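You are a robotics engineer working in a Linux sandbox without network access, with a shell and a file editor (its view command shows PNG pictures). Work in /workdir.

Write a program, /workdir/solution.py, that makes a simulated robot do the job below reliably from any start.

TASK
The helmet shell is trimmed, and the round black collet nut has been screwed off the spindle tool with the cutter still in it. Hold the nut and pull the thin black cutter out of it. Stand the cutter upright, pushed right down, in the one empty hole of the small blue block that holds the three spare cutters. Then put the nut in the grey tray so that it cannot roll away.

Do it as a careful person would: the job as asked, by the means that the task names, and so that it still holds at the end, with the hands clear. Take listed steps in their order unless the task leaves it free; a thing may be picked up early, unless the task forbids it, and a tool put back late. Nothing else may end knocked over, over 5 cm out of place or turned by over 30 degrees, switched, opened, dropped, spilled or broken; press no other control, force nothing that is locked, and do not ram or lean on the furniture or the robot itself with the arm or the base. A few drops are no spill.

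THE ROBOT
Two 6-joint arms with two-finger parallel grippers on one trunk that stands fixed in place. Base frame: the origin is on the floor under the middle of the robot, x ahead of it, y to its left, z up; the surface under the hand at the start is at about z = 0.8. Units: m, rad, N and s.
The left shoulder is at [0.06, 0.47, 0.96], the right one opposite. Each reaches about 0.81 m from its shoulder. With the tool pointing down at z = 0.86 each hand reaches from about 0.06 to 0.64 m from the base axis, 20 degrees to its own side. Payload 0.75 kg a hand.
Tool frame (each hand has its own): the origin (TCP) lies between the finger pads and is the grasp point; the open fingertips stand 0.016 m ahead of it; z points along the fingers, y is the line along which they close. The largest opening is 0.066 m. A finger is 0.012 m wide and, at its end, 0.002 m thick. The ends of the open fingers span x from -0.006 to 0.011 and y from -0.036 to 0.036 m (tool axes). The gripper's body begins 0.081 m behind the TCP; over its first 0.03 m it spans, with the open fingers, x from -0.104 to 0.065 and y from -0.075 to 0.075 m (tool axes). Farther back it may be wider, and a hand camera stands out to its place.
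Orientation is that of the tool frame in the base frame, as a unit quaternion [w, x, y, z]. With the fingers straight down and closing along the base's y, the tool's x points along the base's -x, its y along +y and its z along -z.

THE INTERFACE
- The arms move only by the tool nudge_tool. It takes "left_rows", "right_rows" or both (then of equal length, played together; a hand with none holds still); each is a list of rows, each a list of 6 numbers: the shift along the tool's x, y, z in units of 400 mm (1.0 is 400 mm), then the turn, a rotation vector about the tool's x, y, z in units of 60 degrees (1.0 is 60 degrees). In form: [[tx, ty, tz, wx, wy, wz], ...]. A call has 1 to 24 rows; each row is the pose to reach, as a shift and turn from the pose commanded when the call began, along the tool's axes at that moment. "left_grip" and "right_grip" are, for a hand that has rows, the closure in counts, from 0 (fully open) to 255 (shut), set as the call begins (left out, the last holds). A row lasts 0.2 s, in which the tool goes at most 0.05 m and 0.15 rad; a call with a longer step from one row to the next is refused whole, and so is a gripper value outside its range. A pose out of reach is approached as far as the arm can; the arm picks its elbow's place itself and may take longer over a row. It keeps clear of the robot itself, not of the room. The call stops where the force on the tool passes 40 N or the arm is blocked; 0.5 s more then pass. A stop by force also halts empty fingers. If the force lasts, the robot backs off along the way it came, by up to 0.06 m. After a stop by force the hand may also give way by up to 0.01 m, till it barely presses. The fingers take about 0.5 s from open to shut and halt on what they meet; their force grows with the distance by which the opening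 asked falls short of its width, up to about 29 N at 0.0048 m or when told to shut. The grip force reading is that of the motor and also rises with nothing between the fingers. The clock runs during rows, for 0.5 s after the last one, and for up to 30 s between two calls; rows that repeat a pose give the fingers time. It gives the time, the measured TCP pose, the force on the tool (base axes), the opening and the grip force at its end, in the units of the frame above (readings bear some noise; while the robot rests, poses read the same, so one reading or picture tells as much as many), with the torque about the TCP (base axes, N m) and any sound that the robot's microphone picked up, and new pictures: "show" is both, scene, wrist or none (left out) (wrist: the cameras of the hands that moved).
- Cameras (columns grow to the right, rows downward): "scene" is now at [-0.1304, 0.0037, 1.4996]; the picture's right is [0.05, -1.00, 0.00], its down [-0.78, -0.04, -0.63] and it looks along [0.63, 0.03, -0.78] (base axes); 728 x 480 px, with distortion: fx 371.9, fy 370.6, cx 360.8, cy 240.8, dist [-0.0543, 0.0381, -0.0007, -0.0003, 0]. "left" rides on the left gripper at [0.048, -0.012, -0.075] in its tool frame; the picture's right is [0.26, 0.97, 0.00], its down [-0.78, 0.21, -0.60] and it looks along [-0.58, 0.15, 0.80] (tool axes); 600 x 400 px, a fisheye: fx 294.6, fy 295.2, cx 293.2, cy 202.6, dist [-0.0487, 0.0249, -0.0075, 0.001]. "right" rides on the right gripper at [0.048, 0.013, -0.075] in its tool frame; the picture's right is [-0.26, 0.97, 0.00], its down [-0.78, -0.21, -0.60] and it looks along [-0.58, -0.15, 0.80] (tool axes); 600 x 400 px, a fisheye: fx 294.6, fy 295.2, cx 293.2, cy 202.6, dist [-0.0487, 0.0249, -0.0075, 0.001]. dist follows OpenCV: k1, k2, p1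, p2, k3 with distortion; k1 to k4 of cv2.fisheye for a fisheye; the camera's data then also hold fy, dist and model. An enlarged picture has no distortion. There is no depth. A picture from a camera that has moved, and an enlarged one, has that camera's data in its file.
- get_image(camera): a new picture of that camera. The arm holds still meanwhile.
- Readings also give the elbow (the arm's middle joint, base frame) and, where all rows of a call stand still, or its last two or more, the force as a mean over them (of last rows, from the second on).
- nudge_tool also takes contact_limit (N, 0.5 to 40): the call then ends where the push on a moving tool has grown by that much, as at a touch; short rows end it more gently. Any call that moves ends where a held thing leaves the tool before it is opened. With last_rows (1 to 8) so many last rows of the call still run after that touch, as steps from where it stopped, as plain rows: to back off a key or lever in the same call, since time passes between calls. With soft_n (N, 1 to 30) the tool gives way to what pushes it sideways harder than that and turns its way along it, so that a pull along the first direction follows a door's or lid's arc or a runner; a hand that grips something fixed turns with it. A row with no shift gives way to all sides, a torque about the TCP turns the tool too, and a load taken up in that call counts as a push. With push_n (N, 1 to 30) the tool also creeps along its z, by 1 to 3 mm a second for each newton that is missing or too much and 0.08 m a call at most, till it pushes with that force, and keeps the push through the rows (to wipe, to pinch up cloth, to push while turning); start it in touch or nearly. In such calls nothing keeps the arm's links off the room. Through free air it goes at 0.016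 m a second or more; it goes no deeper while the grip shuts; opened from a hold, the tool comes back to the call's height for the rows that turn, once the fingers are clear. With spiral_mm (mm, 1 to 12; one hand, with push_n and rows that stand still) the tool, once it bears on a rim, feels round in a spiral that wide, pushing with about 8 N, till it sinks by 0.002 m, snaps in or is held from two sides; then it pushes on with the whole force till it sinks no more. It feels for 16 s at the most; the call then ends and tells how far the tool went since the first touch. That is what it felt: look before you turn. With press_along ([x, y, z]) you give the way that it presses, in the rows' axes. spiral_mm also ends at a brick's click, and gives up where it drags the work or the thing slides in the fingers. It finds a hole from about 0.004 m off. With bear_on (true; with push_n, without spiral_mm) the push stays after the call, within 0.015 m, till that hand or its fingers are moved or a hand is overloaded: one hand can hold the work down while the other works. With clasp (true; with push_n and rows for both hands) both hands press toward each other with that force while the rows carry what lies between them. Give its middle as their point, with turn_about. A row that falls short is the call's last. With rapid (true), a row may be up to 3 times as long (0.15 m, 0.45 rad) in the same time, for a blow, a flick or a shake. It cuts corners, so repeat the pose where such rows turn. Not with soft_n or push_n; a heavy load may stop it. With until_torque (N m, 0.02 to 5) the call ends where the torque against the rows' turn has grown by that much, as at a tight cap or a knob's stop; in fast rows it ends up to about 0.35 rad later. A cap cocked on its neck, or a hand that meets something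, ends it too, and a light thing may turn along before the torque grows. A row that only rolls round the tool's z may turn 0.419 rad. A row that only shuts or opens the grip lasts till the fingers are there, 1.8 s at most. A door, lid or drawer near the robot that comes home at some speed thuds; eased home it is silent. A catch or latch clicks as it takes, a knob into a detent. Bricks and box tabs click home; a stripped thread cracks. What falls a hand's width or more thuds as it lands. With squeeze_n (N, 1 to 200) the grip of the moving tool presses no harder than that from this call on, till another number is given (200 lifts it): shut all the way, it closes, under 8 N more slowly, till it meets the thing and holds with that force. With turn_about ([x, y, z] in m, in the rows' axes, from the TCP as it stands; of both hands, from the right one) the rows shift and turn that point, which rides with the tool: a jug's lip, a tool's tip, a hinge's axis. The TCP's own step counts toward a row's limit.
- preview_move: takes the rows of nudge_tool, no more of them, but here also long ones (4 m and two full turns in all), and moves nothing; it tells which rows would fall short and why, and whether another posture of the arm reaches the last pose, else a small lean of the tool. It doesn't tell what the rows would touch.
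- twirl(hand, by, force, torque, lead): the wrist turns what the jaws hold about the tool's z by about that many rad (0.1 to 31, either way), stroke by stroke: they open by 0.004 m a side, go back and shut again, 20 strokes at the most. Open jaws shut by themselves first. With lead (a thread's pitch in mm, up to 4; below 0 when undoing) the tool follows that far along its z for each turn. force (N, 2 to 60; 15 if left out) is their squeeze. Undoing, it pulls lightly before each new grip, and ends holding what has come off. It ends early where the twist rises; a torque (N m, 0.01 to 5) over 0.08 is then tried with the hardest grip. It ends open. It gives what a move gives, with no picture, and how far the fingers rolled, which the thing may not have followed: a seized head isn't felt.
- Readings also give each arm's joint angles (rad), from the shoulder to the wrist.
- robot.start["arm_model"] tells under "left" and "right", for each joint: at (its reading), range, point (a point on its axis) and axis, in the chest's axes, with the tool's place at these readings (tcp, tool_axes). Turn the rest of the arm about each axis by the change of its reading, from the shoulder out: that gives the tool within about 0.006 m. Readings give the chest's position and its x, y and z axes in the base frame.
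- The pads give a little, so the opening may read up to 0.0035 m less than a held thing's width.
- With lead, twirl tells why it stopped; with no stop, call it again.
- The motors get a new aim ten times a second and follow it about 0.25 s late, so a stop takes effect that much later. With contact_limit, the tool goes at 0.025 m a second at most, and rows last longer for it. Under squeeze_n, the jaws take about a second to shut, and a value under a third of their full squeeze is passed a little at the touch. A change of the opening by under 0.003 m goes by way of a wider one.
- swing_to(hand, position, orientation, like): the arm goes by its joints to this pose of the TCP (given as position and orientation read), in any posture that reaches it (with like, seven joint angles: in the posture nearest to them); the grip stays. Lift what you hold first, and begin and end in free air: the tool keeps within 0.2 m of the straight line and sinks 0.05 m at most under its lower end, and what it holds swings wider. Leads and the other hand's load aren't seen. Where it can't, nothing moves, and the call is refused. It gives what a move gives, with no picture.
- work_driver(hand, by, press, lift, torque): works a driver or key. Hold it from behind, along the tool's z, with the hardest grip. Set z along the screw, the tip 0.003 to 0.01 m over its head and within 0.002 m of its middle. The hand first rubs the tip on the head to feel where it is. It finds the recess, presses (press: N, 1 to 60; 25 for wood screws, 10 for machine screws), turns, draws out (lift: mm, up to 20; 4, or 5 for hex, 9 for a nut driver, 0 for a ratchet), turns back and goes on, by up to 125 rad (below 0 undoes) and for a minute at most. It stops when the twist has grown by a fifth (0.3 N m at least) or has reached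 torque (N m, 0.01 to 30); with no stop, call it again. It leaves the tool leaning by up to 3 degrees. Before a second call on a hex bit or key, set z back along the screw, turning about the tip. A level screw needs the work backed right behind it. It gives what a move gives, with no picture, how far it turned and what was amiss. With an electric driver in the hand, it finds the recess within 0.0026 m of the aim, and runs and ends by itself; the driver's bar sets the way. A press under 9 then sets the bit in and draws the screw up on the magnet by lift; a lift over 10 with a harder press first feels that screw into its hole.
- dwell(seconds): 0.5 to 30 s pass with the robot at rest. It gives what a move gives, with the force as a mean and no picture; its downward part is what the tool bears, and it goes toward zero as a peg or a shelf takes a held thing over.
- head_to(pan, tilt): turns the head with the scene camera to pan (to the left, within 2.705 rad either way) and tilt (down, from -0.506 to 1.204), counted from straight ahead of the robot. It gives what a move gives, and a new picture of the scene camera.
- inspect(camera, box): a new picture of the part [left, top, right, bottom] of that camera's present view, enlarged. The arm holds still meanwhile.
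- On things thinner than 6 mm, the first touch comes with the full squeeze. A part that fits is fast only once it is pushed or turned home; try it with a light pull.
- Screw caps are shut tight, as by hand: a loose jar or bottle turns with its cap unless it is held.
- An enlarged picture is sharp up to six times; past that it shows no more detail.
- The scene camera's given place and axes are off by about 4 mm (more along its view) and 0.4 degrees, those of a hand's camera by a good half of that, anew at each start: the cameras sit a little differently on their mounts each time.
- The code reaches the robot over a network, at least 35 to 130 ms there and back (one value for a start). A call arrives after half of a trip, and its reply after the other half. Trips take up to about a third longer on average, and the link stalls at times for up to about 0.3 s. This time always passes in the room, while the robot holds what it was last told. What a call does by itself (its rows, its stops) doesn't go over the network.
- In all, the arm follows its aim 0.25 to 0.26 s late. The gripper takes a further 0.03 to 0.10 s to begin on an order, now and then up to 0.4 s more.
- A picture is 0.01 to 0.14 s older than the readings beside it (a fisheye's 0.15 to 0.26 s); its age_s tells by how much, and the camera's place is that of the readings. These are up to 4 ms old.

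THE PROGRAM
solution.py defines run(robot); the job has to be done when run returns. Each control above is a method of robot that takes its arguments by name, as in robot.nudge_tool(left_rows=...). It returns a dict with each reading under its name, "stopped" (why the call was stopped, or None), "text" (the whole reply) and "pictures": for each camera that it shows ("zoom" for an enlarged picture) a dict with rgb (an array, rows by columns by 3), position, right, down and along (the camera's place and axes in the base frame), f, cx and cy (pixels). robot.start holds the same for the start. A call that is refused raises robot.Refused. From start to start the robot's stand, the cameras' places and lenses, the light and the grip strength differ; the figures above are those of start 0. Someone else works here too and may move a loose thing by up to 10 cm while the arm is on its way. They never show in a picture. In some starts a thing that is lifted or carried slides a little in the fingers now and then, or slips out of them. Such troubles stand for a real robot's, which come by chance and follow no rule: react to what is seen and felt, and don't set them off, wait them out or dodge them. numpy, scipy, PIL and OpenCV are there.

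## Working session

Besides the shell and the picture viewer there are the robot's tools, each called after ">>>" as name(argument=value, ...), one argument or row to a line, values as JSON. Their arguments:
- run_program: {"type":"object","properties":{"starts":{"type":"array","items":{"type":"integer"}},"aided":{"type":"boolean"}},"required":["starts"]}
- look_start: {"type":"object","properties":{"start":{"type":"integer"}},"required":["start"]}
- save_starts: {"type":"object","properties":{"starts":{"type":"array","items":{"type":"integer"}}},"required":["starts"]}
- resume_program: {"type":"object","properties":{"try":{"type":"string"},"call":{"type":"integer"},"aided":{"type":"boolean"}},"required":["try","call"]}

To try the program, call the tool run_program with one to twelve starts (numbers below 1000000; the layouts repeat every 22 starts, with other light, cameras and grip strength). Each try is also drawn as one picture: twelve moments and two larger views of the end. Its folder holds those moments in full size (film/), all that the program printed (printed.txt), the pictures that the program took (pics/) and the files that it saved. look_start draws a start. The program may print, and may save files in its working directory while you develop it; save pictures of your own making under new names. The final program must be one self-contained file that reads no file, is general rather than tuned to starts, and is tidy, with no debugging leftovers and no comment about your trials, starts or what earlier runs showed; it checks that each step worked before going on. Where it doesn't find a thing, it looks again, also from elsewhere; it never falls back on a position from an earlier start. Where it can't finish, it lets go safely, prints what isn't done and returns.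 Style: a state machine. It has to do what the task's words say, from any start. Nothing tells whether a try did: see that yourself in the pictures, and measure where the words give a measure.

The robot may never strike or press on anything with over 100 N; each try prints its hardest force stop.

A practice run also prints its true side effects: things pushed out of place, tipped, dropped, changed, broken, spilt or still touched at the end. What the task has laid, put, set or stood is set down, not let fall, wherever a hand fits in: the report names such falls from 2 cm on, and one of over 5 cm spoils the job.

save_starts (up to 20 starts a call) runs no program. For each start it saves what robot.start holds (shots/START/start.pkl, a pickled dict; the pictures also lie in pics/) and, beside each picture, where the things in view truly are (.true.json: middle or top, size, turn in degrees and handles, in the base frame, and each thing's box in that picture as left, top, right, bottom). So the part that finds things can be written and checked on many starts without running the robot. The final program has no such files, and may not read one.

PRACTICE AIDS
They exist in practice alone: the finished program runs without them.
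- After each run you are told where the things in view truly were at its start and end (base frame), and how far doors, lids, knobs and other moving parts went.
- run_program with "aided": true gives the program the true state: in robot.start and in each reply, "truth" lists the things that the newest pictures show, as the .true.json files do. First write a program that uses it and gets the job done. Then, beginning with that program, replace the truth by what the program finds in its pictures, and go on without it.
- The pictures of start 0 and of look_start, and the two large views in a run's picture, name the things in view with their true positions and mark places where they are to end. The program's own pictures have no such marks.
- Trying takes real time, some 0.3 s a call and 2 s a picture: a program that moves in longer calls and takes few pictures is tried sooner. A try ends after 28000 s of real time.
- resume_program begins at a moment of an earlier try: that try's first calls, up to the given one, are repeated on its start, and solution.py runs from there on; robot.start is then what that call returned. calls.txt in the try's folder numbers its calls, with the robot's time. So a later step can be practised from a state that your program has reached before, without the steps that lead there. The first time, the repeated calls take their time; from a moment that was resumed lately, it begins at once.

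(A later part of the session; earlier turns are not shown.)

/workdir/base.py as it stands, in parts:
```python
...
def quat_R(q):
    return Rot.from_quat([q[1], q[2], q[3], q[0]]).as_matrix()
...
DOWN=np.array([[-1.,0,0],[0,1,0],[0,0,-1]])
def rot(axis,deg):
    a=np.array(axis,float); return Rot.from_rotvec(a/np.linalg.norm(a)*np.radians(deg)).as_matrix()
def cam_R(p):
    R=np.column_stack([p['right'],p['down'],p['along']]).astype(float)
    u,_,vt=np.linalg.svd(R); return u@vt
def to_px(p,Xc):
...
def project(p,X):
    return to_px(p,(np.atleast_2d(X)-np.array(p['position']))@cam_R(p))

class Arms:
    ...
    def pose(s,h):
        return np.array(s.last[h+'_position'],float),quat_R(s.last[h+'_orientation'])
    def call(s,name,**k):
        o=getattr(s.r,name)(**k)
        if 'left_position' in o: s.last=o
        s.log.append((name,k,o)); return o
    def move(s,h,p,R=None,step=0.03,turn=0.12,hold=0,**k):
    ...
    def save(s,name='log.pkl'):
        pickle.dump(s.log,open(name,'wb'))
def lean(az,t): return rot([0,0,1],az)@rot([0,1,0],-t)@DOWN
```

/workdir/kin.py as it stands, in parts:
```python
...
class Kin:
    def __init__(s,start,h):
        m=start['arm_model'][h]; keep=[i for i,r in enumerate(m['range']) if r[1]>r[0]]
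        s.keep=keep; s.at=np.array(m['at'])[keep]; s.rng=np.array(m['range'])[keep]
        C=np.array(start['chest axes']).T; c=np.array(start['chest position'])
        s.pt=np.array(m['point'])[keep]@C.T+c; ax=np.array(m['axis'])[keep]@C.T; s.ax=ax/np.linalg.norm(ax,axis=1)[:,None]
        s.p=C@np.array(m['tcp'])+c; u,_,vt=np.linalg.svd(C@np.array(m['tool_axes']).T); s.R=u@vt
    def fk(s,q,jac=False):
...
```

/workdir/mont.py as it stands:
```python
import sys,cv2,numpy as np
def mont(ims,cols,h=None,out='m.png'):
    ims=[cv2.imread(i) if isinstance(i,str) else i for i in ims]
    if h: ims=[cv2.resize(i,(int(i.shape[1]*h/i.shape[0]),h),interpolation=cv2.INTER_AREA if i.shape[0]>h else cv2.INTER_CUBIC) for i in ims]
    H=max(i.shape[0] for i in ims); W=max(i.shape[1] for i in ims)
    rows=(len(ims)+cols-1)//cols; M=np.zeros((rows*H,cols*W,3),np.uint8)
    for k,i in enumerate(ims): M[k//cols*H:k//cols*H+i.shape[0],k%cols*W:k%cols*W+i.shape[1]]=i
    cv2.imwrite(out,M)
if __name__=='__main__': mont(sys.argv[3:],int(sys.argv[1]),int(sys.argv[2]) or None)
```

```bash
cd /workdir; cat > a3.py <<'E'
from kin import *
from mont import mont
np.set_printoptions(precision=0,suppress=True,linewidth=200)
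for s in(0,1):
  L=pickle.load(open(f'runs/006_start{s}/log.pkl','rb')); st=pickle.load(open(f'shots/{s}/start.pkl','rb'))
  rows={'left':[],'right':[]}
  for n,k,o in L:
    if 'qc' in k:
        h,qc=k['qc']; K=Kin(st,h)
        q=np.array(o[h+'_joint angles'])[K.keep]; p,R,J=K.fk(q,True)
        tau=J.T@np.r_[o[h+'_force'],o[h+'_ft_torque']]
        rows[h].append(np.r_[(qc-q)*1e3,tau*10])
  for h in rows:
      print(s,h); print(np.array(rows[h]).T.round().astype(int))
  if s==0: mont([o['pictures'][k['tag'][0]]['rgb'][:,:,::-1] for n,k,o in L if 'tag' in k and o.get('pictures')],4,300)
E
python3 a3.py
```

```text
0 left
[[  0   2   1   2   4   2  -2  -5  -2  -6  -3  -2  -3  -4  -3  -4  -1   3   4  -3]
 [  8  16  16  18  18  15   9  -1 -11 -19 -19 -17 -18 -18 -17 -17  -1  19  18  -2]
 [  5  -3  -2  -4  -4  -2   3   6  12  15  11   8  13   9  11  10  -2  -6  -3  10]
 [-19 -13 -20 -18 -16 -18 -24 -20 -30 -27 -25 -23 -33 -23 -25 -27 -14 -20 -23 -26]
 [ -5  -5  -4  -2  -2  -7 -13  -7 -10 -15 -11  -5 -12  -8 -10 -12  -5  -3  -2  -6]
 [ 27  24  27  28  26  27  27  17  28  25  19  18  29  27  25  23  21  24  33  31]
 [ -1 -13 -17 -22 -13 -22  -5  17  16  25  28  21  23  29  17  21 -12 -20 -21  15]
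 [-12  -5   1  -5 -10  -4  -2   2  12  19  18  17  20  12  19  20  16  -2   0  -3]
 [-17  23  39  30  13  35  15 -25 -27 -31 -31 -32 -25 -34 -24 -24  17  33  37 -30]
 [ -4   4   8   5   2   6   3  -5  -5  -5  -4  -5  -4  -6  -5  -5   3   7   7  -6]
 [ -5  11  17  17  10  19  10 -13 -17 -23 -24 -21 -20 -22 -18 -19   2  16  18 -12]
 [  0  -1  -2  -1   0  -1   0   1   1   1   1   1   1   1   0  -1  -1   0  -1   0]]
0 right
[[  2   3   0   0   1   2  -1  -4  -3  -2  -3  -2  -4  -4  -4  -3   4   3   1  -4]
 [  6  10  10   8   4   6   0 -10 -20 -30 -37 -35 -34 -36 -37 -35 -19   3   7 -13]
 [  5  -3  -7  -4  -6  -6  -1   7  10  13  18  10  11  12  12   8  -4 -10  -6  10]
 [ 18  18  21  23  11  18  12   6  20  12  21  11  17  15  13  11  16  12  18  19]
 [ -8   0   0  -3 -10  -8  -5 -12 -17 -16 -16 -15 -15 -17 -13 -10  -5   0  -1 -14]
 [-13 -12 -12 -22 -15 -15 -16 -12 -22 -19 -24 -13 -16 -18 -18 -13 -13  -9 -17 -23]
 [  9  17  18  22  29  16   1 -13 -24 -27 -25 -26 -16  -9 -27 -23   6  14  30  -1]
 [-18 -15  -8   2   1   1  -1 -16   7  19  27  16  20  25  19  15  29   8  -5   6]
 [  3  11  34  41  44  34   8 -34 -34 -34 -30 -40 -36 -18 -38 -42  32  39  41   1]
 [ -1  -3  -8  -8  -8  -7  -1   9   7   6   5   6   6   2   5   6  -9  -9  -8   1]
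 [  8  13  25  28  32  26   3 -16 -26 -30 -30 -32 -29 -20 -32 -32   8  20  31   1]
 [ -1  -2  -1   0   0   0   1   1   1   1   1   0   0   0   0  -1  -1  -1  -1   1]]
1 left
[[  3   4   4   4   3   4   1  -2  -4  -3  -4  -1  -2  -3  -3  -3   2   2   0  -3]
 [ -3   7  12  12   9  11   5  -5 -15 -22 -23 -17 -19 -21 -21 -21  -5  13  10 -10]
 [ -2  -8  -7  -7  -3  -5   0   8   7   6   7   3   6   6   7   7  -6 -11  -8   8]
 [-16 -17 -15 -13 -15 -13 -12 -24 -11 -16 -14 -13 -18 -20 -15 -17 -15 -11 -10 -23]
 [ -4  -1  -1  -1  -4  -2  -8  -9  -9 -10 -11  -4  -5  -7  -7  -9  -2  -3  -6 -12]
 [ 24  30  23  25  21  22  14  27  17  15  16  13  15  13  13  11  25  21  20  21]
 [-14 -22 -23 -24 -17 -17  -7  11  22  20  22  29  29  21  25  25 -15 -27 -27  17]
 [ 13   7   3   1   2  -5  -7   4   6  12  15   8  16  15  14  19  22   0   4   1]
 [ 23  41  45  45  42  23   2 -13 -34 -36 -37 -39 -38 -34 -29 -34  37  47  45 -29]
 [  4   9  10   9   9   4   1  -3  -6  -7  -7  -7  -6  -5  -4  -6   8   9   9  -5]
 [  7  19  23  24  21  15   5  -8 -21 -24 -25 -25 -27 -23 -23 -26  10  25  24 -16]
 [ -1  -1   0  -1  -1  -1   1   0   0   1   1   1   1   1   1   1  -1  -1  -1   1]]
1 right
[[  5   4   3   2   3   2  -1  -1  -1   0  -2  -1  -2  -1  -3  -4   4   4   5   0]
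 [  6   7   5   7   7   6   0 -10 -20 -30 -35 -36 -34 -36 -35 -35 -17   3   7 -13]
 [ -1  -7  -5  -7  -6  -8  -3   3   2   2   3   5   1   2   4   4  -9 -14 -16   0]
 [ 13  18  16  20  16  11  14   9  10   7  13  10   1   6  13  16  10  10   9  10]
 [ -1   1  -5  -3  -1   1  -5  -6  -6  -9  -5 -10  -9 -11 -10  -6  -1   2  -1  -9]
 [-12  -9 -18 -16 -12 -10 -16 -14 -14 -13 -11 -16  -6  -8 -14 -16  -2  -6   0 -11]
 [  4  22  25  20  10  12  14  -8 -20 -18 -22 -26 -24 -12 -22 -19  -4  17  21  -1]
 [-24  -7   1  -6 -15 -11   0  -8   6  26  25  21  28  31  23  27  16   4  -3   2]
 [  0  31  46  29  11  20  13 -29 -31 -28 -32 -35 -28 -13 -21 -28  15  36  42  -2]
 [ -1  -8 -10  -6  -3  -6  -1   9   8   7   7   7   6   3   4   6  -7 -10 -10   1]
 [  6  21  29  23  13  15  10 -11 -19 -24 -27 -27 -27 -18 -20 -24  -2  17  24  -1]
 [ -1  -2   1   0  -1  -1   1   1   1   1   1   1   1   1   1   1  -1  -1  -1   0]]
```

View /workdir/m.png

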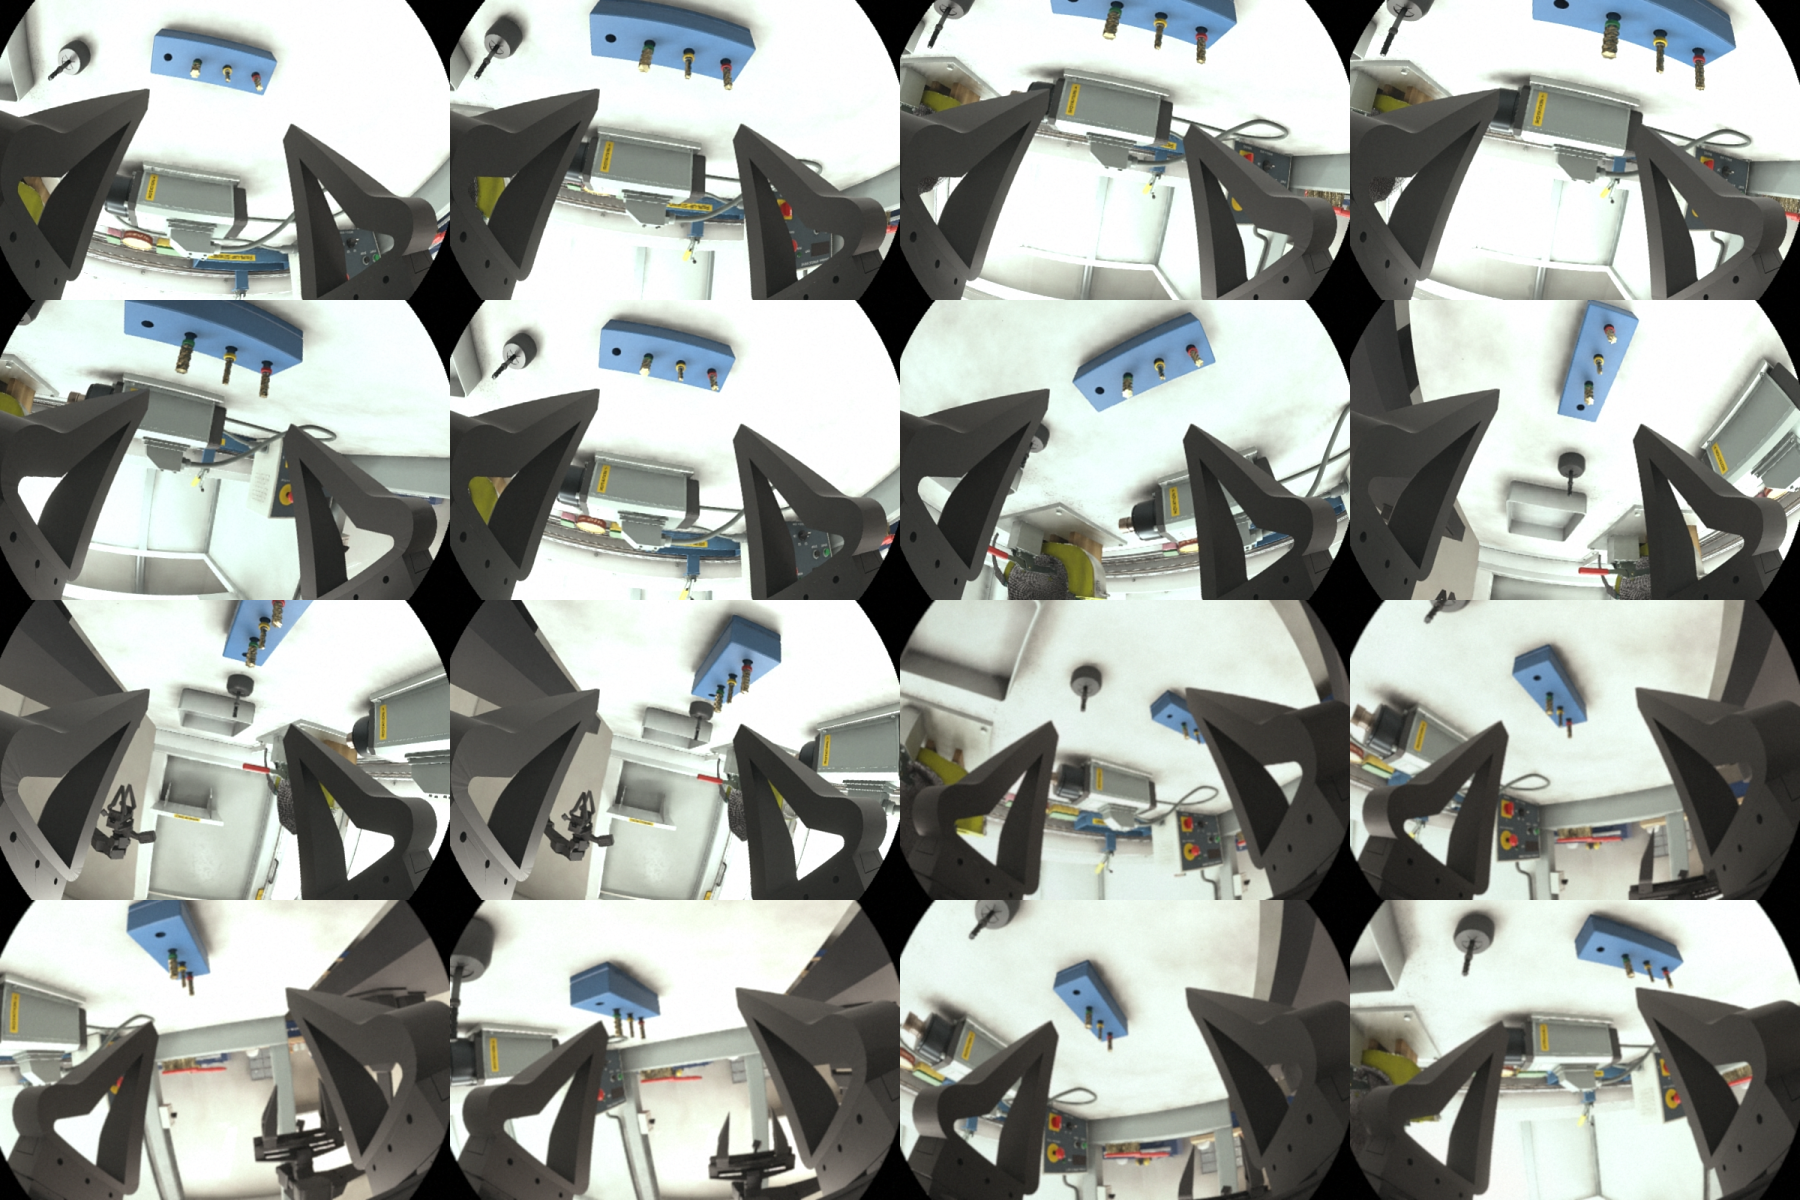

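```bash
cd /workdir; python3 -c "
import cv2,numpy as np
from mont import mont
a=cv2.imread('runs/004_start0/pics/003_zoom.png')[160:380,120:600]; b=cv2.imread('runs/004_start0/pics/002_zoom.png')[160:380,240:480]
g=lambda a,k:cv2.resize((255*(a/255.)**k).astype(np.uint8),None,fx=3,fy=3,interpolation=cv2.INTER_CUBIC)
cv2.imwrite('m.png',np.hstack([g(a,0.9),g(b,0.6)]))
"
```

```text
(no output)
```

View /workdir/m.png

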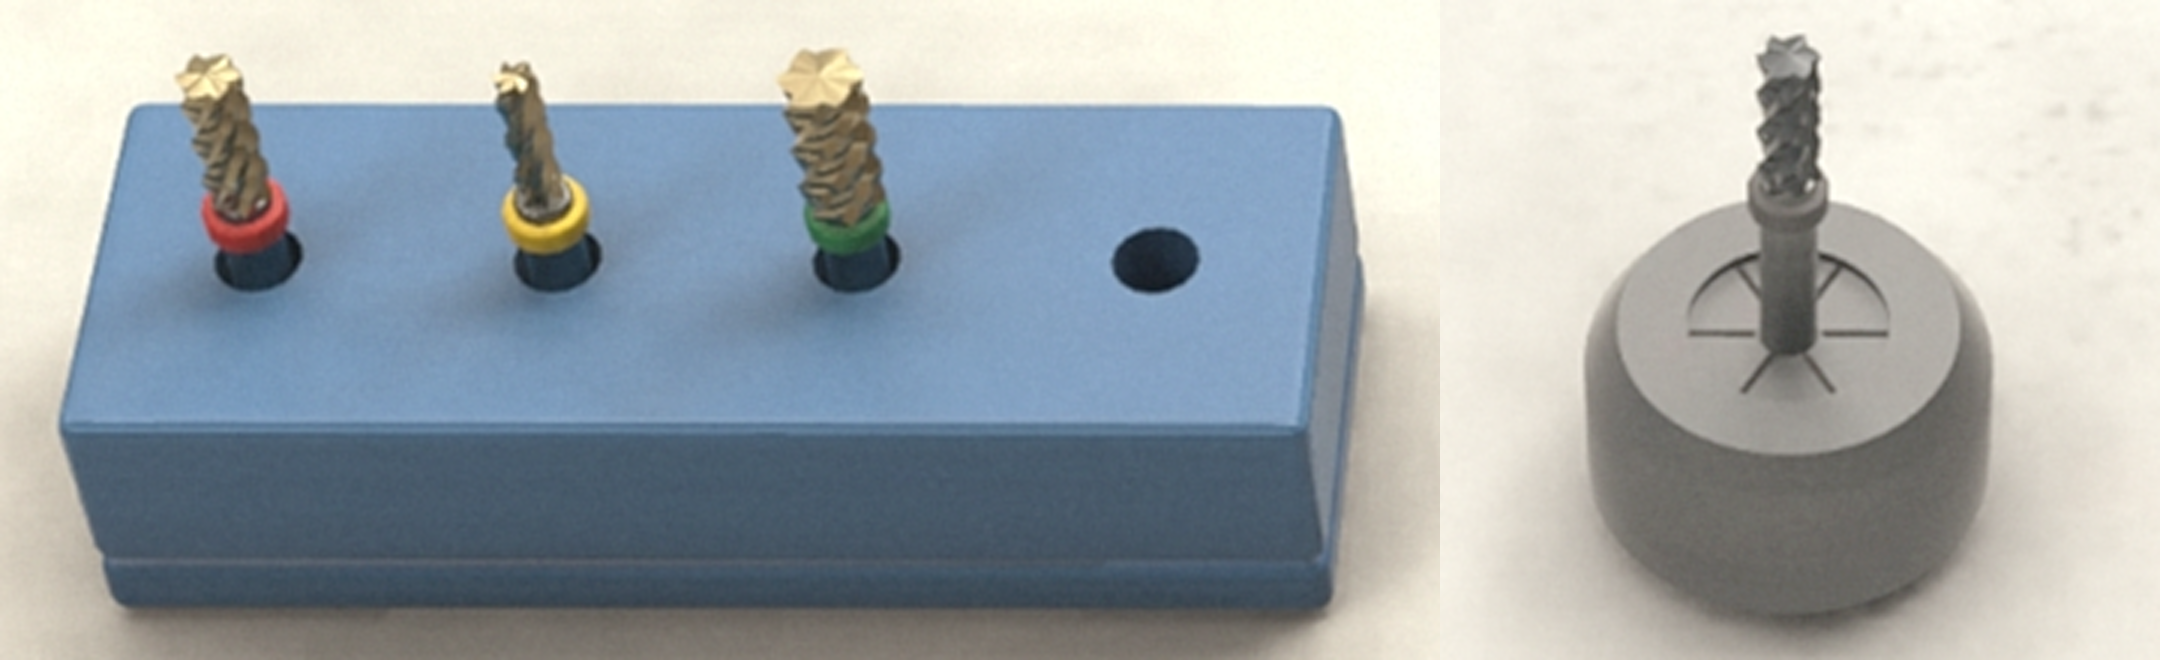

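```bash
cd /workdir; cat > vis.py <<'E'
from kin import *
from scipy.optimize import least_squares
def rays(p,uv):
    uv=np.atleast_2d(uv).astype(float)
    a=(uv[:,0]-p['cx'])/p['f']; b=(uv[:,1]-p['cy'])/p.get('fy',p['f']); d=p.get('dist')
    if p.get('model')=='fisheye':
        r=np.maximum(np.hypot(a,b),1e-12); t=r.copy()
        for _ in range(8): t=r/(1+d[0]*t**2+d[1]*t**4+d[2]*t**6+d[3]*t**8)
        return np.column_stack([a/r*np.sin(t),b/r*np.sin(t),np.cos(t)])
    if d is not None:
        a,b=cv2.undistortPoints(np.column_stack([a,b])[:,None],np.eye(3),np.array(d,float))[:,0].T
    v=np.column_stack([a,b,np.ones_like(a)]); return v/np.linalg.norm(v,axis=1)[:,None]
def frame_along(v):
    v=v/np.linalg.norm(v); x=np.cross([0,1,0],v); x/=np.linalg.norm(x); return np.column_stack([x,np.cross(v,x),v])
def hull_dist(P,Q):
    H=P[cv2.convexHull((P*1000).astype(np.float32),returnPoints=False)[:,0]]
    e=np.roll(H,-1,0)-H; n=np.column_stack([e[:,1],-e[:,0]]); n/=np.linalg.norm(n,axis=1)[:,None]+1e-15
    c=(n*H).sum(1)
    if (n@H.mean(0)-c).mean()>0: n,c=-n,-c
    return (Q@n.T-c).max(1)
def boxpts(l,w,z0,z1,c=0.0008):
    P=[]
    for sx in(-1,1):
        for sy in(-1,1):
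            for z,sz in((z0,1),(z1,-1)):
                P+=[[sx*l/2,sy*(w/2-c),z+sz*c],[sx*(l/2-c),sy*w/2,z+sz*c],[sx*(l/2-c),sy*(w/2-c),z]]
    return np.array(P)
def blueness(rgb):
    f=cv2.GaussianBlur(rgb.astype(np.float32),(0,0),0.7)
    g=f.mean(2); sel=(g>np.percentile(g,60))&(f.max(2)<250)
    w=np.median(f[sel],0) if sel.sum()>100 else np.ones(3); f=f/(w/w.mean())
    return (f[...,2]-f[...,0])/(f[...,2]+f[...,0]+20),f
def subpix_edge(img,cont,reach=3):
    c=cont.astype(float); t=np.roll(c,-3,0)-np.roll(c,3,0); n=np.column_stack([t[:,1],-t[:,0]]); n/=np.linalg.norm(n,axis=1)[:,None]+1e-9
    s=np.arange(-reach,reach+0.01,0.25); X=(c[:,None]+s[None,:,None]*n[:,None]).astype(np.float32)
    prof=cv2.remap(img,X[...,0],X[...,1],cv2.INTER_CUBIC,borderMode=cv2.BORDER_REPLICATE)
    g=np.abs(np.diff(prof,axis=1)); w=np.clip(g-0.5*g.max(1,keepdims=True),0,None)+1e-9; sm=(s[1:]+s[:-1])/2
    return c+n*((w*sm).sum(1)/w.sum(1))[:,None]
E
cat > a4.py <<'E'
from vis import *
from mont import mont
np.set_printoptions(precision=1,suppress=True,linewidth=200)
def model(l=0.122,w=0.042): return np.vstack([boxpts(0.124,0.044,0,0.008),boxpts(l,w,0.008,0.030)])
def obs(p,X):
    b,f=blueness(p['rgb']); m=cv2.morphologyEx((b>0.13).astype(np.uint8),cv2.MORPH_OPEN,np.ones((3,3)))
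    n,lab,st,cen=cv2.connectedComponentsWithStats(m); u=project(p,X)[0]
    k=1+np.argmax(st[1:,4]/(1+(np.linalg.norm(cen[1:]-u,axis=1)/40)**4))
    c=max(cv2.findContours((lab==k).astype(np.uint8),cv2.RETR_EXTERNAL,cv2.CHAIN_APPROX_NONE)[0],key=len)[:,0]
    e=subpix_edge(f[...,0],c); H,W=m.shape
    ok=(c[:,0]>3)&(c[:,1]>3)&(c[:,0]<W-4)&(c[:,1]<H-4)
    hull=cv2.convexHull(c); ok&=np.array([cv2.pointPolygonTest(hull,(float(a),float(b)),True)<6 for a,b in c])
    filled=np.zeros_like(m); cv2.drawContours(filled,[hull],-1,1,-1)
    g=f.mean(2); dark=((g<0.4*np.median(g[lab==k]))&(filled>0)).astype(np.uint8)
    n,lab2,st,cen=cv2.connectedComponentsWithStats(dark)
    return e[ok],cen[1:][st[1:,4]>8],ok.mean()
out=[];res=[]
for s in(0,1,4):
  L=pickle.load(open(f'runs/006_start{s}/log.pkl','rb'))
  y0={0:.17,1:.12,4:.12}[s]; Rb=rot([0,0,1],-90); pb=np.array([0.45,y0,0.8]); M=model()@Rb.T+pb; hole=pb+[0,-0.045,0.03]
  for n,k,o in L:
    if 'tag' in k and o.get('pictures'):
        h=k['tag'][0]; p=o['pictures'][h]; e,dk,frac=obs(p,pb+[0,0,0.02]); r=rays(p,e); F=frame_along(r.mean(0)); Q=r@F; Q=Q[:,:2]/Q[:,2:]
        tcp=np.array(o[h+'_position']); C=np.array(p['position']); Rc=cam_R(p)
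        def cam(x): D=Rot.from_rotvec(x[3:]).as_matrix(); return tcp+x[:3]+D@(C-tcp),D@Rc
        hu=None
        def f(x):
            c,R=cam(x); P=(M-c)@R@F; d=hull_dist(P[:,:2]/P[:,2:],Q)*295
            if hu is not None: d=np.r_[d,np.repeat(to_px(p,(hole-c)@R)[0]-hu,20)]
            return np.r_[d,x[:3]/0.03,x[3:]/0.3]
        x=np.zeros(6)
        for sc in(10,2,0.5):
            x=least_squares(f,x,loss='cauchy',f_scale=sc,x_scale=[1e-3]*3+[1e-2]*3,diff_step=None).x
            if sc==2 and len(dk):
                c,R=cam(x); u=to_px(p,(hole-c)@R)[0]; j=np.linalg.norm(dk-u,axis=1).argmin()
                if np.linalg.norm(dk[j]-u)<5: hu=dk[j]
        d=f(x)[:len(Q)]; Rt=quat_R(o[h+'_orientation'])
        print(s,h,k['tag'][2:],'dp',x[:3]*1e3,'dR',np.degrees(x[3:]),'tool',np.degrees(Rt.T@x[3:]),'med %.2f inl %.2f vis %.2f'%(np.median(abs(d)),(abs(d)<1).mean(),frac),hu is not None, np.array(o[h+'_joint angles']))
        res.append((s,h,np.array(o[h+'_joint angles']),x,frac))
        im=cv2.resize(p['rgb'][:,:,::-1],None,fx=2,fy=2); c,R=cam(x)
        for u in to_px(p,(M-c)@R): cv2.circle(im,tuple((u*2+0.5).astype(int)),1,(0,0,255),-1)
        for u in e: im[min(799,int(u[1]*2+.5)),min(1199,int(u[0]*2+.5))]=(0,255,0)
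        if s==1: out.append(im[:400,300:1100])
mont(out[:8]+out[11:15],3,300); pickle.dump(res,open('err.pkl','wb'))
E
python3 a4.py
```

```text
0 left (0, 10) dp [ 8.2  1.8 -4.6] dR [ 1.6  1.2 -0.9] tool [-1.4  1.2  1.1] med 0.11 inl 0.97 vis 0.90 True [ 0.7  0.3  0.   1.4 -0.1  1.3  0.8]
0 left (0, 30) dp [ 5.2  0.3 -2.1] dR [ 1.7 -0.1 -0.4] tool [-1.3 -0.1  1.2] med 0.28 inl 0.90 vis 0.67 True [ 0.9  0.3  0.   1.8 -0.5  0.8  1.2]
0 left (0, 50) dp [ 7.9 -4.3  0.2] dR [2.4 0.6 0.7] tool [-2.1  0.7  1.4] med 0.13 inl 0.94 vis 0.30 True [ 1.   0.2  0.   2.  -1.2  0.7  1.8]
0 left (0, 50) dp [ 6.2 -1.8 -1. ] dR [ 2.  -1.   0.1] tool [-1.4 -1.   1.4] med 0.18 inl 0.89 vis 0.34 True [ 1.   0.4  0.   1.9 -1.2  0.7  1.8]
0 left (15, 50) dp [ 4.3 -0.2  0.1] dR [ 1.3 -1.7 -0.7] tool [-0. -2.  1.] med 0.15 inl 0.89 vis 0.60 True [ 1.1  0.4  0.   1.9 -1.1  1.   2. ]
0 left (0, 15) dp [ 7.8  1.7 -3.3] dR [ 1.5  1.  -0.9] tool [-1.2  1.   1.3] med 0.12 inl 0.94 vis 0.74 True [ 0.8  0.3  0.   1.6 -0.2  1.1  0.8]
0 left (-45, 15) dp [ 6.4 -1.3 -4.4] dR [ 1.6  1.  -0.9] tool [-0.2  1.9  0.9] med 0.13 inl 0.91 vis 0.71 True [ 0.7  0.3  0.   1.6  0.   1.  -0.1]
0 left (-90, 15) dp [12.8  0.5 -2.7] dR [ 0.5  5.2 -1.1] tool [ 5.3  0.5 -0.3] med 0.24 inl 0.85 vis 0.95 True [ 0.5  0.3  0.   1.6  0.2  1.2 -1.1]
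0 left (-90, 50) dp [-19.4  99.5 119.5] dR [10.9 -0.2  1.2] tool [-1.  10.9 -0.6] med 0.46 inl 0.76 vis 0.68 False [ 0.2  0.3  0.   1.9  1.   1.  -1.9]
0 left (-90, 50) dp [-5.9 -2.8 -1.6] dR [ 1.  -0.9 -0.7] tool [-0.   1.   1.1] med 0.37 inl 0.63 vis 0.63 False [ 0.1  0.2  0.   2.1  1.1  1.1 -2.1]
0 right (45, 20) dp [123.9 -41.9 -66.5] dR [21.  17.3 23.4] tool [-33.3  -2.5 -13.2] med 1.59 inl 0.43 vis 0.91 False [ 1.   0.4  0.   1.3 -0.1  1.1  0.2]
0 right (80, 30) dp [ 46.9 -11.   30.3] dR [-0.  18.6  2.5] tool [-17.2   3.3   6.8] med 0.71 inl 0.54 vis 0.78 False [ 0.9  0.7  0.   1.   0.3  1.  -0.6]
0 right (90, 55) dp [-33.1  -6.7  28.8] dR [-9.6 -3.9 -3.2] tool [ 4.8  9.7 -1.3] med 0.51 inl 0.62 vis 0.70 False [ 0.8  0.7  0.   1.2  1.   0.7 -1.4]
0 right (80, 55) dp [-12.9  -1.2  -4.3] dR [-2.2 -4.3  2.5] tool [ 0.8  1.5 -5.2] med 0.20 inl 0.78 vis 0.91 False [ 0.9  0.6  0.   1.6  1.3  0.4 -1.6]
0 right (80, 25) dp [51.6 -9.  17.9] dR [ 2.2 15.8  6.4] tool [-17.1   0.5   0.8] med 2.01 inl 0.26 vis 0.76 False [ 1.   0.7  0.   1.   0.2  1.1 -0.5]
0 right (30, 35) dp [-10.5  10.2   9.7] dR [-1.6 -3.1  2.2] tool [ 1.3 -1.9 -3.5] med 0.20 inl 0.88 vis 0.84 True [ 1.1  0.6  0.   1.1 -0.4  0.9  0.7]
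1 left (0, 10) dp [ 7.3 -2.7 -6.6] dR [-1.3  2.1  2.4] tool [ 0.9  2.1 -2.5] med 0.11 inl 0.97 vis 0.90 True [ 0.8  0.4  0.   1.2 -0.1  1.4  0.8]
1 left (0, 30) dp [ 5.5 -0.9 -3.8] dR [-2.6  1.3  1.8] tool [ 1.5  1.4 -2.8] med 0.28 inl 0.91 vis 0.72 True [ 0.9  0.4  0.   1.6 -0.5  0.9  1.2]
1 left (0, 50) dp [ 5.  -3.6 -3.3] dR [-1.6  1.2  2.7] tool [-1.   1.3 -3. ] med 0.14 inl 0.94 vis 0.40 True [ 1.   0.4  0.   1.8 -1.1  0.8  1.8]
1 left (0, 50) dp [ 4.9 -2.  -4. ] dR [-1.8  0.8  2.5] tool [-0.7  0.8 -3. ] med 0.25 inl 0.87 vis 0.43 True [ 1.   0.5  0.   1.7 -1.1  0.8  1.8]
1 left (15, 50) dp [ 1.4  0.9 -4.9] dR [-2.4 -0.7  1.6] tool [ 0.4 -0.  -3. ] med 0.12 inl 0.90 vis 0.67 True [ 1.1  0.5  0.   1.7 -1.   1.1  1.9]
1 left (0, 15) dp [ 8.7 -2.5 -5.7] dR [-1.5  2.3  2.4] tool [ 0.9  2.3 -2.7] med 0.11 inl 0.94 vis 0.75 True [ 0.9  0.4  0.   1.4 -0.2  1.2  0.9]
1 left (-45, 15) dp [ 7.4 -8.5 -4.2] dR [-0.7  2.1  2.9] tool [ 1.3  1.  -3.2] med 0.12 inl 0.93 vis 0.72 True [ 0.8  0.4  0.   1.5  0.   1.1 -0. ]
1 left (-90, 15) dp [  6.7 -11.5  -1.6] dR [0.3 3.5 3.3] tool [ 2.5  0.2 -4. ] med 0.23 inl 0.89 vis 0.89 True [ 0.6  0.4  0.   1.4  0.2  1.2 -1. ]
1 left (-90, 50) dp [-15.9  99.3 111.8] dR [8.6 0.2 5.4] tool [-4.   8.5 -3.7] med 0.43 inl 0.79 vis 0.66 False [ 0.4  0.3  0.   1.9  1.1  1.  -1.9]
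1 left (-90, 50) dp [-0.7 -6.1  1.2] dR [0.3 0.3 3.6] tool [-2.6  0.3 -2.6] med 0.26 inl 0.74 vis 0.68 False [ 0.3  0.2  0.   2.   1.1  1.  -2. ]
1 right (45, 20) dp [ 152.7  -73.4 -108.4] dR [33.7 60.2  5.1] tool [-64.3  19.1  16.6] med 2.04 inl 0.37 vis 0.97 False [ 0.9  0.3  0.   1.6 -0.1  1.   0.2]
1 right (80, 30) dp [-2.4  0.3 -0.6] dR [-0.2  0.8 -1. ] tool [-0.2  0.4  1.3] med 0.22 inl 0.76 vis 0.81 True [ 0.9  0.5  0.   1.3  0.3  0.9 -0.7]
1 right (90, 55) dp [-25.2  -7.6  26. ] dR [-6.   0.4 -3.7] tool [2.7 6.  2.5] med 0.48 inl 0.63 vis 0.70 False [ 0.7  0.6  0.   1.4  1.2  0.7 -1.6]
1 right (80, 55) dp [-4.6  2.6 -0.4] dR [0.5 1.1 0.3] tool [-0.9 -0.3  0.7] med 0.16 inl 0.80 vis 0.92 False [ 0.8  0.5  0.   1.8  1.5  0.5 -1.8]
1 right (80, 25) dp [-1.5  0.6  0.1] dR [-0.3  1.  -1.2] tool [-0.3  0.5  1.5] med 0.23 inl 0.77 vis 0.79 True [ 0.9  0.5  0.   1.3  0.2  1.  -0.6]
1 right (30, 35) dp [1.  3.3 2.1] dR [ 0.3  0.9 -1.6] tool [0.3 0.6 1.7] med 0.14 inl 0.91 vis 0.84 True [ 1.   0.5  0.   1.4 -0.4  0.8  0.7]
4 left (0, 10) dp [ 4.6  5.  -3.7] dR [-1.8  6.1  0.2] tool [ 1.7  6.1 -0.6] med 0.11 inl 0.99 vis 1.00 True [ 0.8  0.4  0.   1.2 -0.1  1.4  0.8]
4 left (0, 30) dp [ 6.1 13.8 -6.6] dR [-0.7  6.3  2.4] tool [-0.4  6.4 -2.3] med 0.24 inl 0.85 vis 0.77 True [ 0.9  0.4  0.   1.6 -0.5  0.9  1.2]
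4 left (0, 50) dp [ 9.7 21.2 -8.4] dR [0.8 3.7 4.9] tool [-4.2  3.8 -2.6] med 0.13 inl 0.92 vis 0.32 True [ 1.   0.4  0.   1.8 -1.1  0.8  1.8]
4 left (0, 50) dp [11.3 21.6 -9. ] dR [0.9 4.  5.1] tool [-4.5  4.  -2.6] med 0.17 inl 0.89 vis 0.34 True [ 1.   0.5  0.   1.7 -1.1  0.8  1.8]
4 left (15, 50) dp [ 5.2 22.6 -9.3] dR [0.5 3.2 4.4] tool [-4.2  3.1 -1.8] med 0.15 inl 0.89 vis 0.64 True [ 1.1  0.5  0.   1.7 -1.   1.1  1.9]
4 left (0, 15) dp [ 5.1  7.5 -4.4] dR [-1.4  6.4  1. ] tool [ 1.1  6.4 -1.4] med 0.13 inl 0.92 vis 0.74 True [ 0.8  0.4  0.   1.4 -0.2  1.2  0.9]
4 left (-45, 15) dp [ 5.3  4.6 -1.5] dR [-1.9  5.7  1.1] tool [ 5.   2.7 -2.3] med 0.09 inl 0.94 vis 0.79 True [ 0.8  0.4  0.   1.5  0.   1.1 -0. ]
4 left (-90, 15) dp [9.7 4.7 3.4] dR [-4.   7.6  0.6] tool [ 7.2 -4.  -2.4] med 0.22 inl 0.86 vis 0.93 True [ 0.6  0.4  0.   1.4  0.2  1.2 -1. ]
4 left (-90, 50) dp [ -9.5 -18.6 -59.9] dR [-34.4   8.    6.8] tool [  0.4 -34.5 -10.1] med 2.22 inl 0.30 vis 0.72 False [ 0.4  0.3  0.   1.9  1.1  1.  -1.9]
4 left (-90, 50) dp [ 3.1  7.7 35.4] dR [ 1.  -0.7  2.3] tool [-2.2  0.9 -0.9] med 1.02 inl 0.50 vis 0.60 False [ 0.3  0.2  0.   2.   1.1  1.  -2. ]
4 right (45, 20) dp [ 94.1 -78.4 -68.3] dR [18.3 -1.6 27.2] tool [-20.2 -14.1 -21.7] med 2.10 inl 0.30 vis 0.95 False [ 0.9  0.2  0.   1.6 -0.1  1.   0.2]
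4 right (80, 30) dp [-5.5 -3.3 -9. ] dR [-2.  -1.5 -0.1] tool [ 1.6  1.7 -0.8] med 0.25 inl 0.74 vis 0.79 True [ 0.9  0.5  0.   1.3  0.3  0.9 -0.7]
4 right (90, 55) dp [-16.7  -2.5  10.7] dR [-6.8 -0.1  1. ] tool [-0.8  6.8 -0.6] med 1.35 inl 0.46 vis 0.76 False [ 0.7  0.6  0.   1.4  1.1  0.7 -1.6]
4 right (80, 55) dp [-8.8  1.3 -7.9] dR [-0.9 -0.2  1.8] tool [-1.2  0.9 -1.4] med 0.16 inl 0.77 vis 0.95 False [ 0.8  0.5  0.   1.8  1.5  0.5 -1.8]
4 right (80, 25) dp [-4.5 -3.  -6.9] dR [-1.9 -1.4 -0.3] tool [ 1.7  1.6 -0.4] med 0.22 inl 0.81 vis 0.80 True [ 0.9  0.5  0.   1.3  0.2  1.  -0.6]
4 right (30, 35) dp [-0.8  0.9 -2.9] dR [-1.8 -0.9 -0.8] tool [ 2.1  0.1 -0.5] med 0.15 inl 0.90 vis 0.86 True [ 1.   0.5  0.   1.4 -0.4  0.8  0.7]
```

View /workdir/m.png

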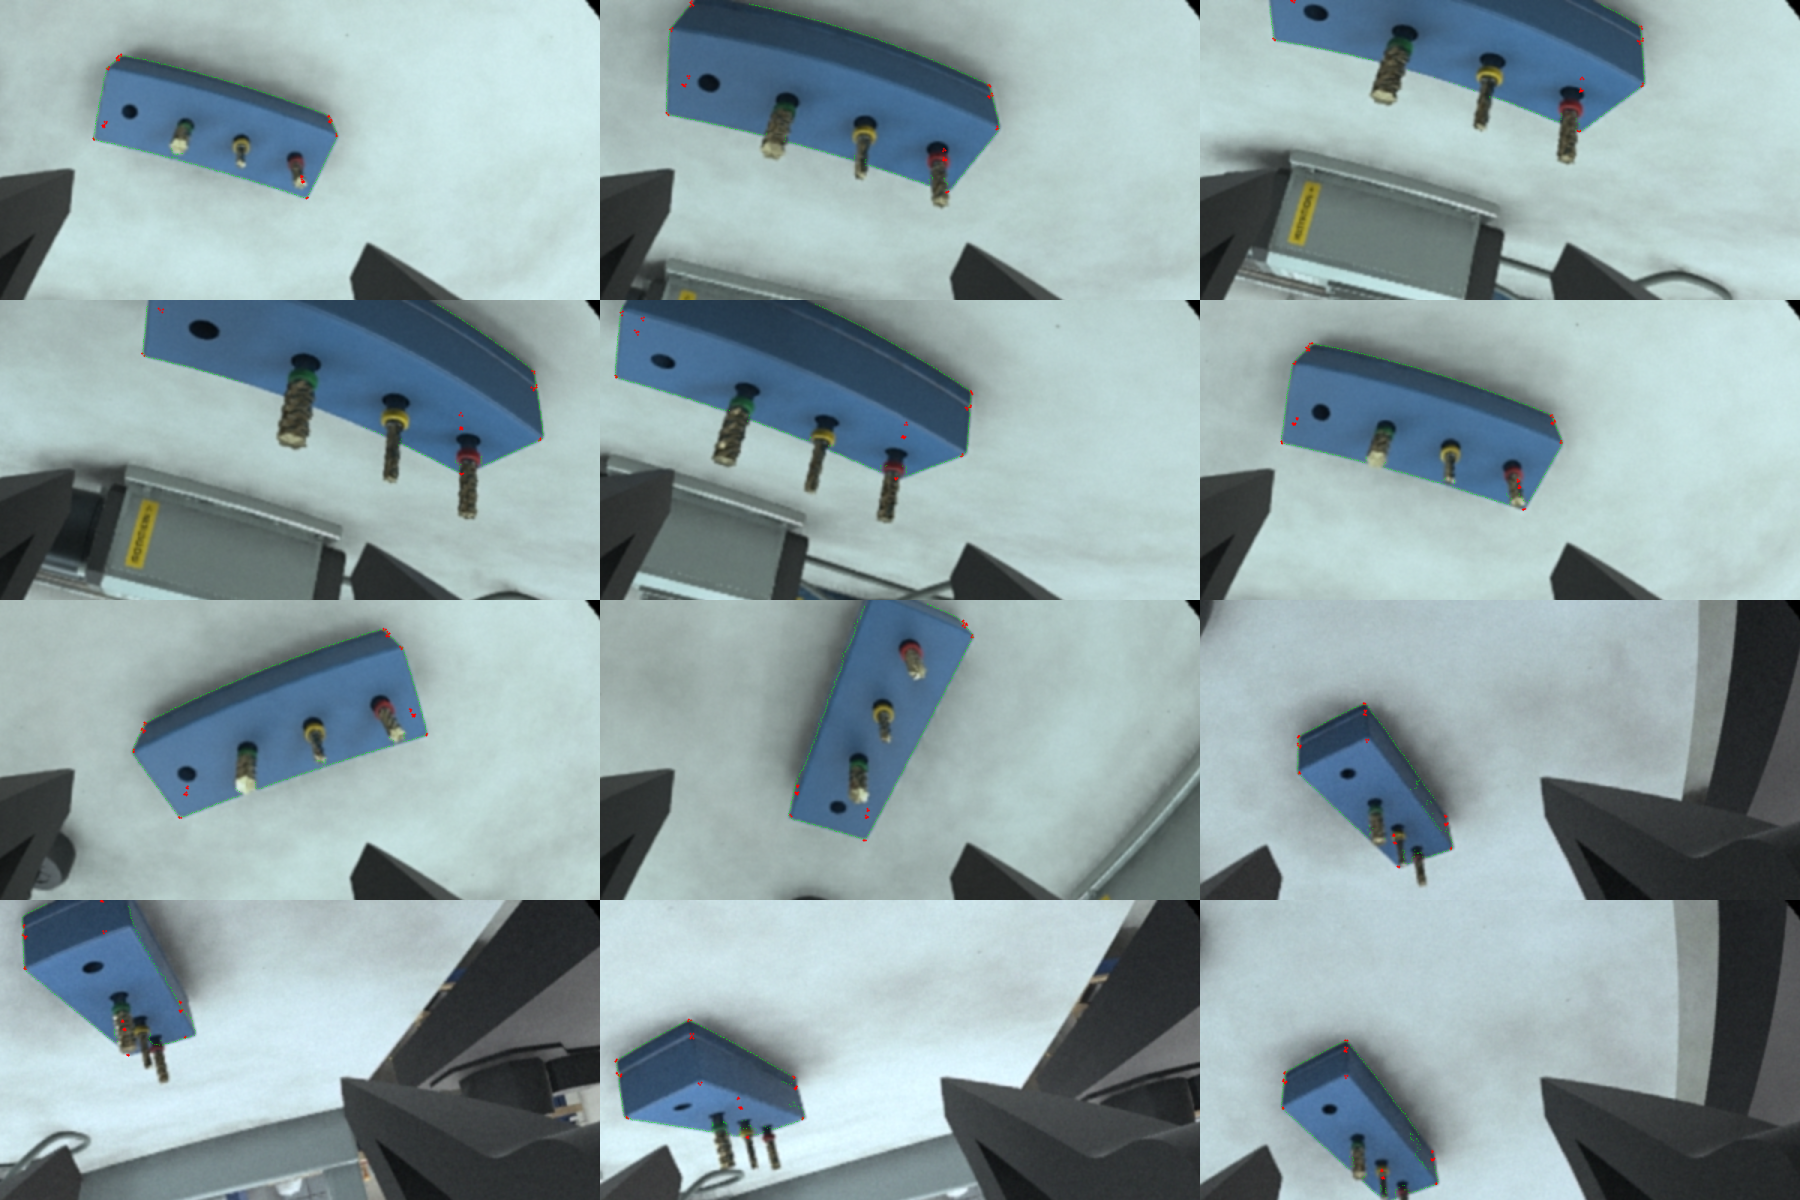

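```bash
cd /workdir; cat > a5.py <<'E'
from vis import *
np.set_printoptions(precision=1,suppress=True,linewidth=200)
res=pickle.load(open('err.pkl','rb'))
for s in(0,1,4):
    K=Kin(pickle.load(open(f'shots/{s}/start.pkl','rb')),'left')
    D=[r for r in res if r[0]==s and r[1]=='left'][:8]
    def f(v,full=False):
        o=[]
        for _,_,q,x,_ in D:
            p,R,J=K.fk(q[K.keep],True); e=J@v[:6]+np.r_[R@v[6:9],0,0,0]-x; o.append(np.r_[e[:3]*1e3,np.degrees(e[3:])*2])
        return np.array(o) if full else np.r_[np.ravel(o),v[:6]/0.05,v[6:]/0.002]
    v=least_squares(f,np.zeros(9)).x; print(s,np.degrees(v[:6]),v[6:]*1e3); print(f(v,True)/[1,1,1,2,2,2])
E
python3 a5.py
(cat base.py; tail -n +2 kin.py) | sed 's/^        print(h,.cmd/        0 and print(h,'"'"'cmd/' > solution.py; cat >> solution.py <<'E'
def run(robot):
    A=Arms(robot); K={h:Kin(robot.start,h) for h in('left','right')}
    for h in K: A.cmd[h]=(A.cmd[h][0],DOWN)
    h='left'; A.move('right',[0.25,-0.30,1.05],DOWN)
    A.move(h,[0.40,0.15,0.98],lean(0,10)); A.move(h,[0.40,0.15,0.94],lean(0,50),hold=2)
    def rec(t): A.log[-1][1]['rec']=(t,A.cmd[h])
    P=np.array([0.40,0.15,0.94])
    for i in range(8): A.call('dwell',seconds=4); rec('creep')
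    d=np.array([0,0,-1.]); P=P+d*0.02; A.move(h,P); rec('dn')
    for i in range(16): P=P+d*0.0005; A.move(h,P); rec('dn')
    for i in range(3): A.move(h,P); rec('same')
    d=np.array([0,1.,0]); P=P+d*0.015; A.move(h,P); rec('y')
    for i in range(16): P=P+d*0.0003; A.move(h,P); rec('y')
    d=np.array([1.,0,0]); P=P+d*0.015; A.move(h,P); rec('x')
    for i in range(16): P=P+d*0.0003; A.move(h,P); rec('x')
    A.save()
E
```

```text
0 [-0.1  2.7 -2.7 -0.6  1.8 -0.7] [-0.9  3.1 -4.4]
[[-1.3 -0.8  1.2  0.3 -0.3  0.3]
 [ 1.6 -0.1 -0.4  0.5  0.4  0.4]
 [-0.8  2.8 -0.6 -0.5 -1.5 -0.1]
 [ 0.6  1.  -0.8 -0.   0.1  0.4]
 [ 0.3 -2.3 -0.9  0.8  0.9  1.1]
 [-1.  -1.1  0.3  0.5 -0.2  0.5]
 [ 2.5  1.3  0.6  0.1 -0.1 -0. ]
 [-3.  -1.9 -0.8  0.9 -4.1 -0.2]]
1 [-0.1  1.9 -1.6  1.2  0.3  2.5] [-5.8  2.9 -1.6]
[[-0.2 -1.1  1.2  0.4 -0.9  0.3]
 [ 0.5 -1.7 -0.6  1.2 -0.3  1.1]
 [-0.2  2.6 -0.1 -0.3 -0.3 -0.2]
 [-0.4  1.4 -0.4 -0.1  0.2  0. ]
 [ 1.1 -1.1  0.6  0.6  1.1  1. ]
 [-1.9 -1.   0.6  0.5 -1.1  0.4]
 [ 0.8  0.4 -0.2 -0.1 -0.5 -0. ]
 [-0.4 -0.1 -1.6 -0.9 -1.7 -0.6]]
4 [-2.8  1.6 -1.8  5.7  2.1 -3.2] [-1.5  1.1 -4.8]
[[-0.6  0.6  1.1 -0.1 -0.6  0.2]
 [-0.4 -0.5 -0.8  0.8 -1.4  0.9]
 [ 0.6  0.9 -0.7  0.5 -0.2  0.7]
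 [ 0.1  1.8 -1.3  0.3 -0.4  0.4]
 [ 0.7 -1.6 -1.3  1.1  1.1  1.1]
 [-0.9 -0.1  0.4  0.1 -1.1  0.4]
 [ 1.4  0.6  0.8 -0.1 -1.   0.2]
 [-2.5 -2.8  0.5  0.6 -3.5  0.1]]
```

>>> run_program(
  starts=[1],
  aided=true,
)

```text
start 1: the program ran to its end; ended at 86 s after 65 calls; force stops 0; side effects: none; picture: runs/007_start1/film.png
truly, at the start (base frame, m): collet nut middle [0.47, -0.05, 0.812], turned -90.0 degrees; black router burr middle [0.47, -0.05, 0.839], turned -90.0 degrees; fourth burr stand hole top [0.45, 0.075, 0.808], turned -90.0 degrees; scrap tray middle [0.45, -0.24, 0.822], turned -90.0 degrees; thick router burr middle [0.45, 0.105, 0.833], turned -90.0 degrees; slim router burr middle [0.45, 0.135, 0.833], turned -90.0 degrees; medium router burr middle [0.45, 0.165, 0.833], turned -90.0 degrees; burr stand middle [0.45, 0.12, 0.815], turned -90.0 degrees; spindle tool middle [0.69, 0.091, 0.867], turned 0.0 degrees; toggle clamp lever middle [0.629, -0.347, 0.917], turned to -0.0 degrees (shut 0.0, open 62.0)
truly, at the end (base frame, m): collet nut middle [0.47, -0.05, 0.812], turned -90.0 degrees; black router burr middle [0.47, -0.05, 0.839], turned -90.0 degrees; fourth burr stand hole top [0.45, 0.075, 0.808], turned -90.0 degrees; scrap tray middle [0.45, -0.24, 0.822], turned -90.0 degrees; medium router burr middle [0.45, 0.165, 0.833], turned -90.0 degrees; slim router burr middle [0.45, 0.135, 0.833], turned -90.0 degrees; thick router burr middle [0.45, 0.105, 0.833], turned -90.0 degrees; burr stand middle [0.45, 0.12, 0.815], turned -90.0 degrees; spindle tool middle [0.69, 0.091, 0.867], turned 0.0 degrees; toggle clamp lever middle [0.629, -0.347, 0.917], turned to -0.0 degrees (shut 0.0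, open 62.0); spindle cable middle [0.799, 0.258, 0.817]
truly, parts that move: toggle clamp lever turns from 0 (shut) to 62 (open) degrees: -0 at the start, -0 to -0 on the way, -0 at the end
```

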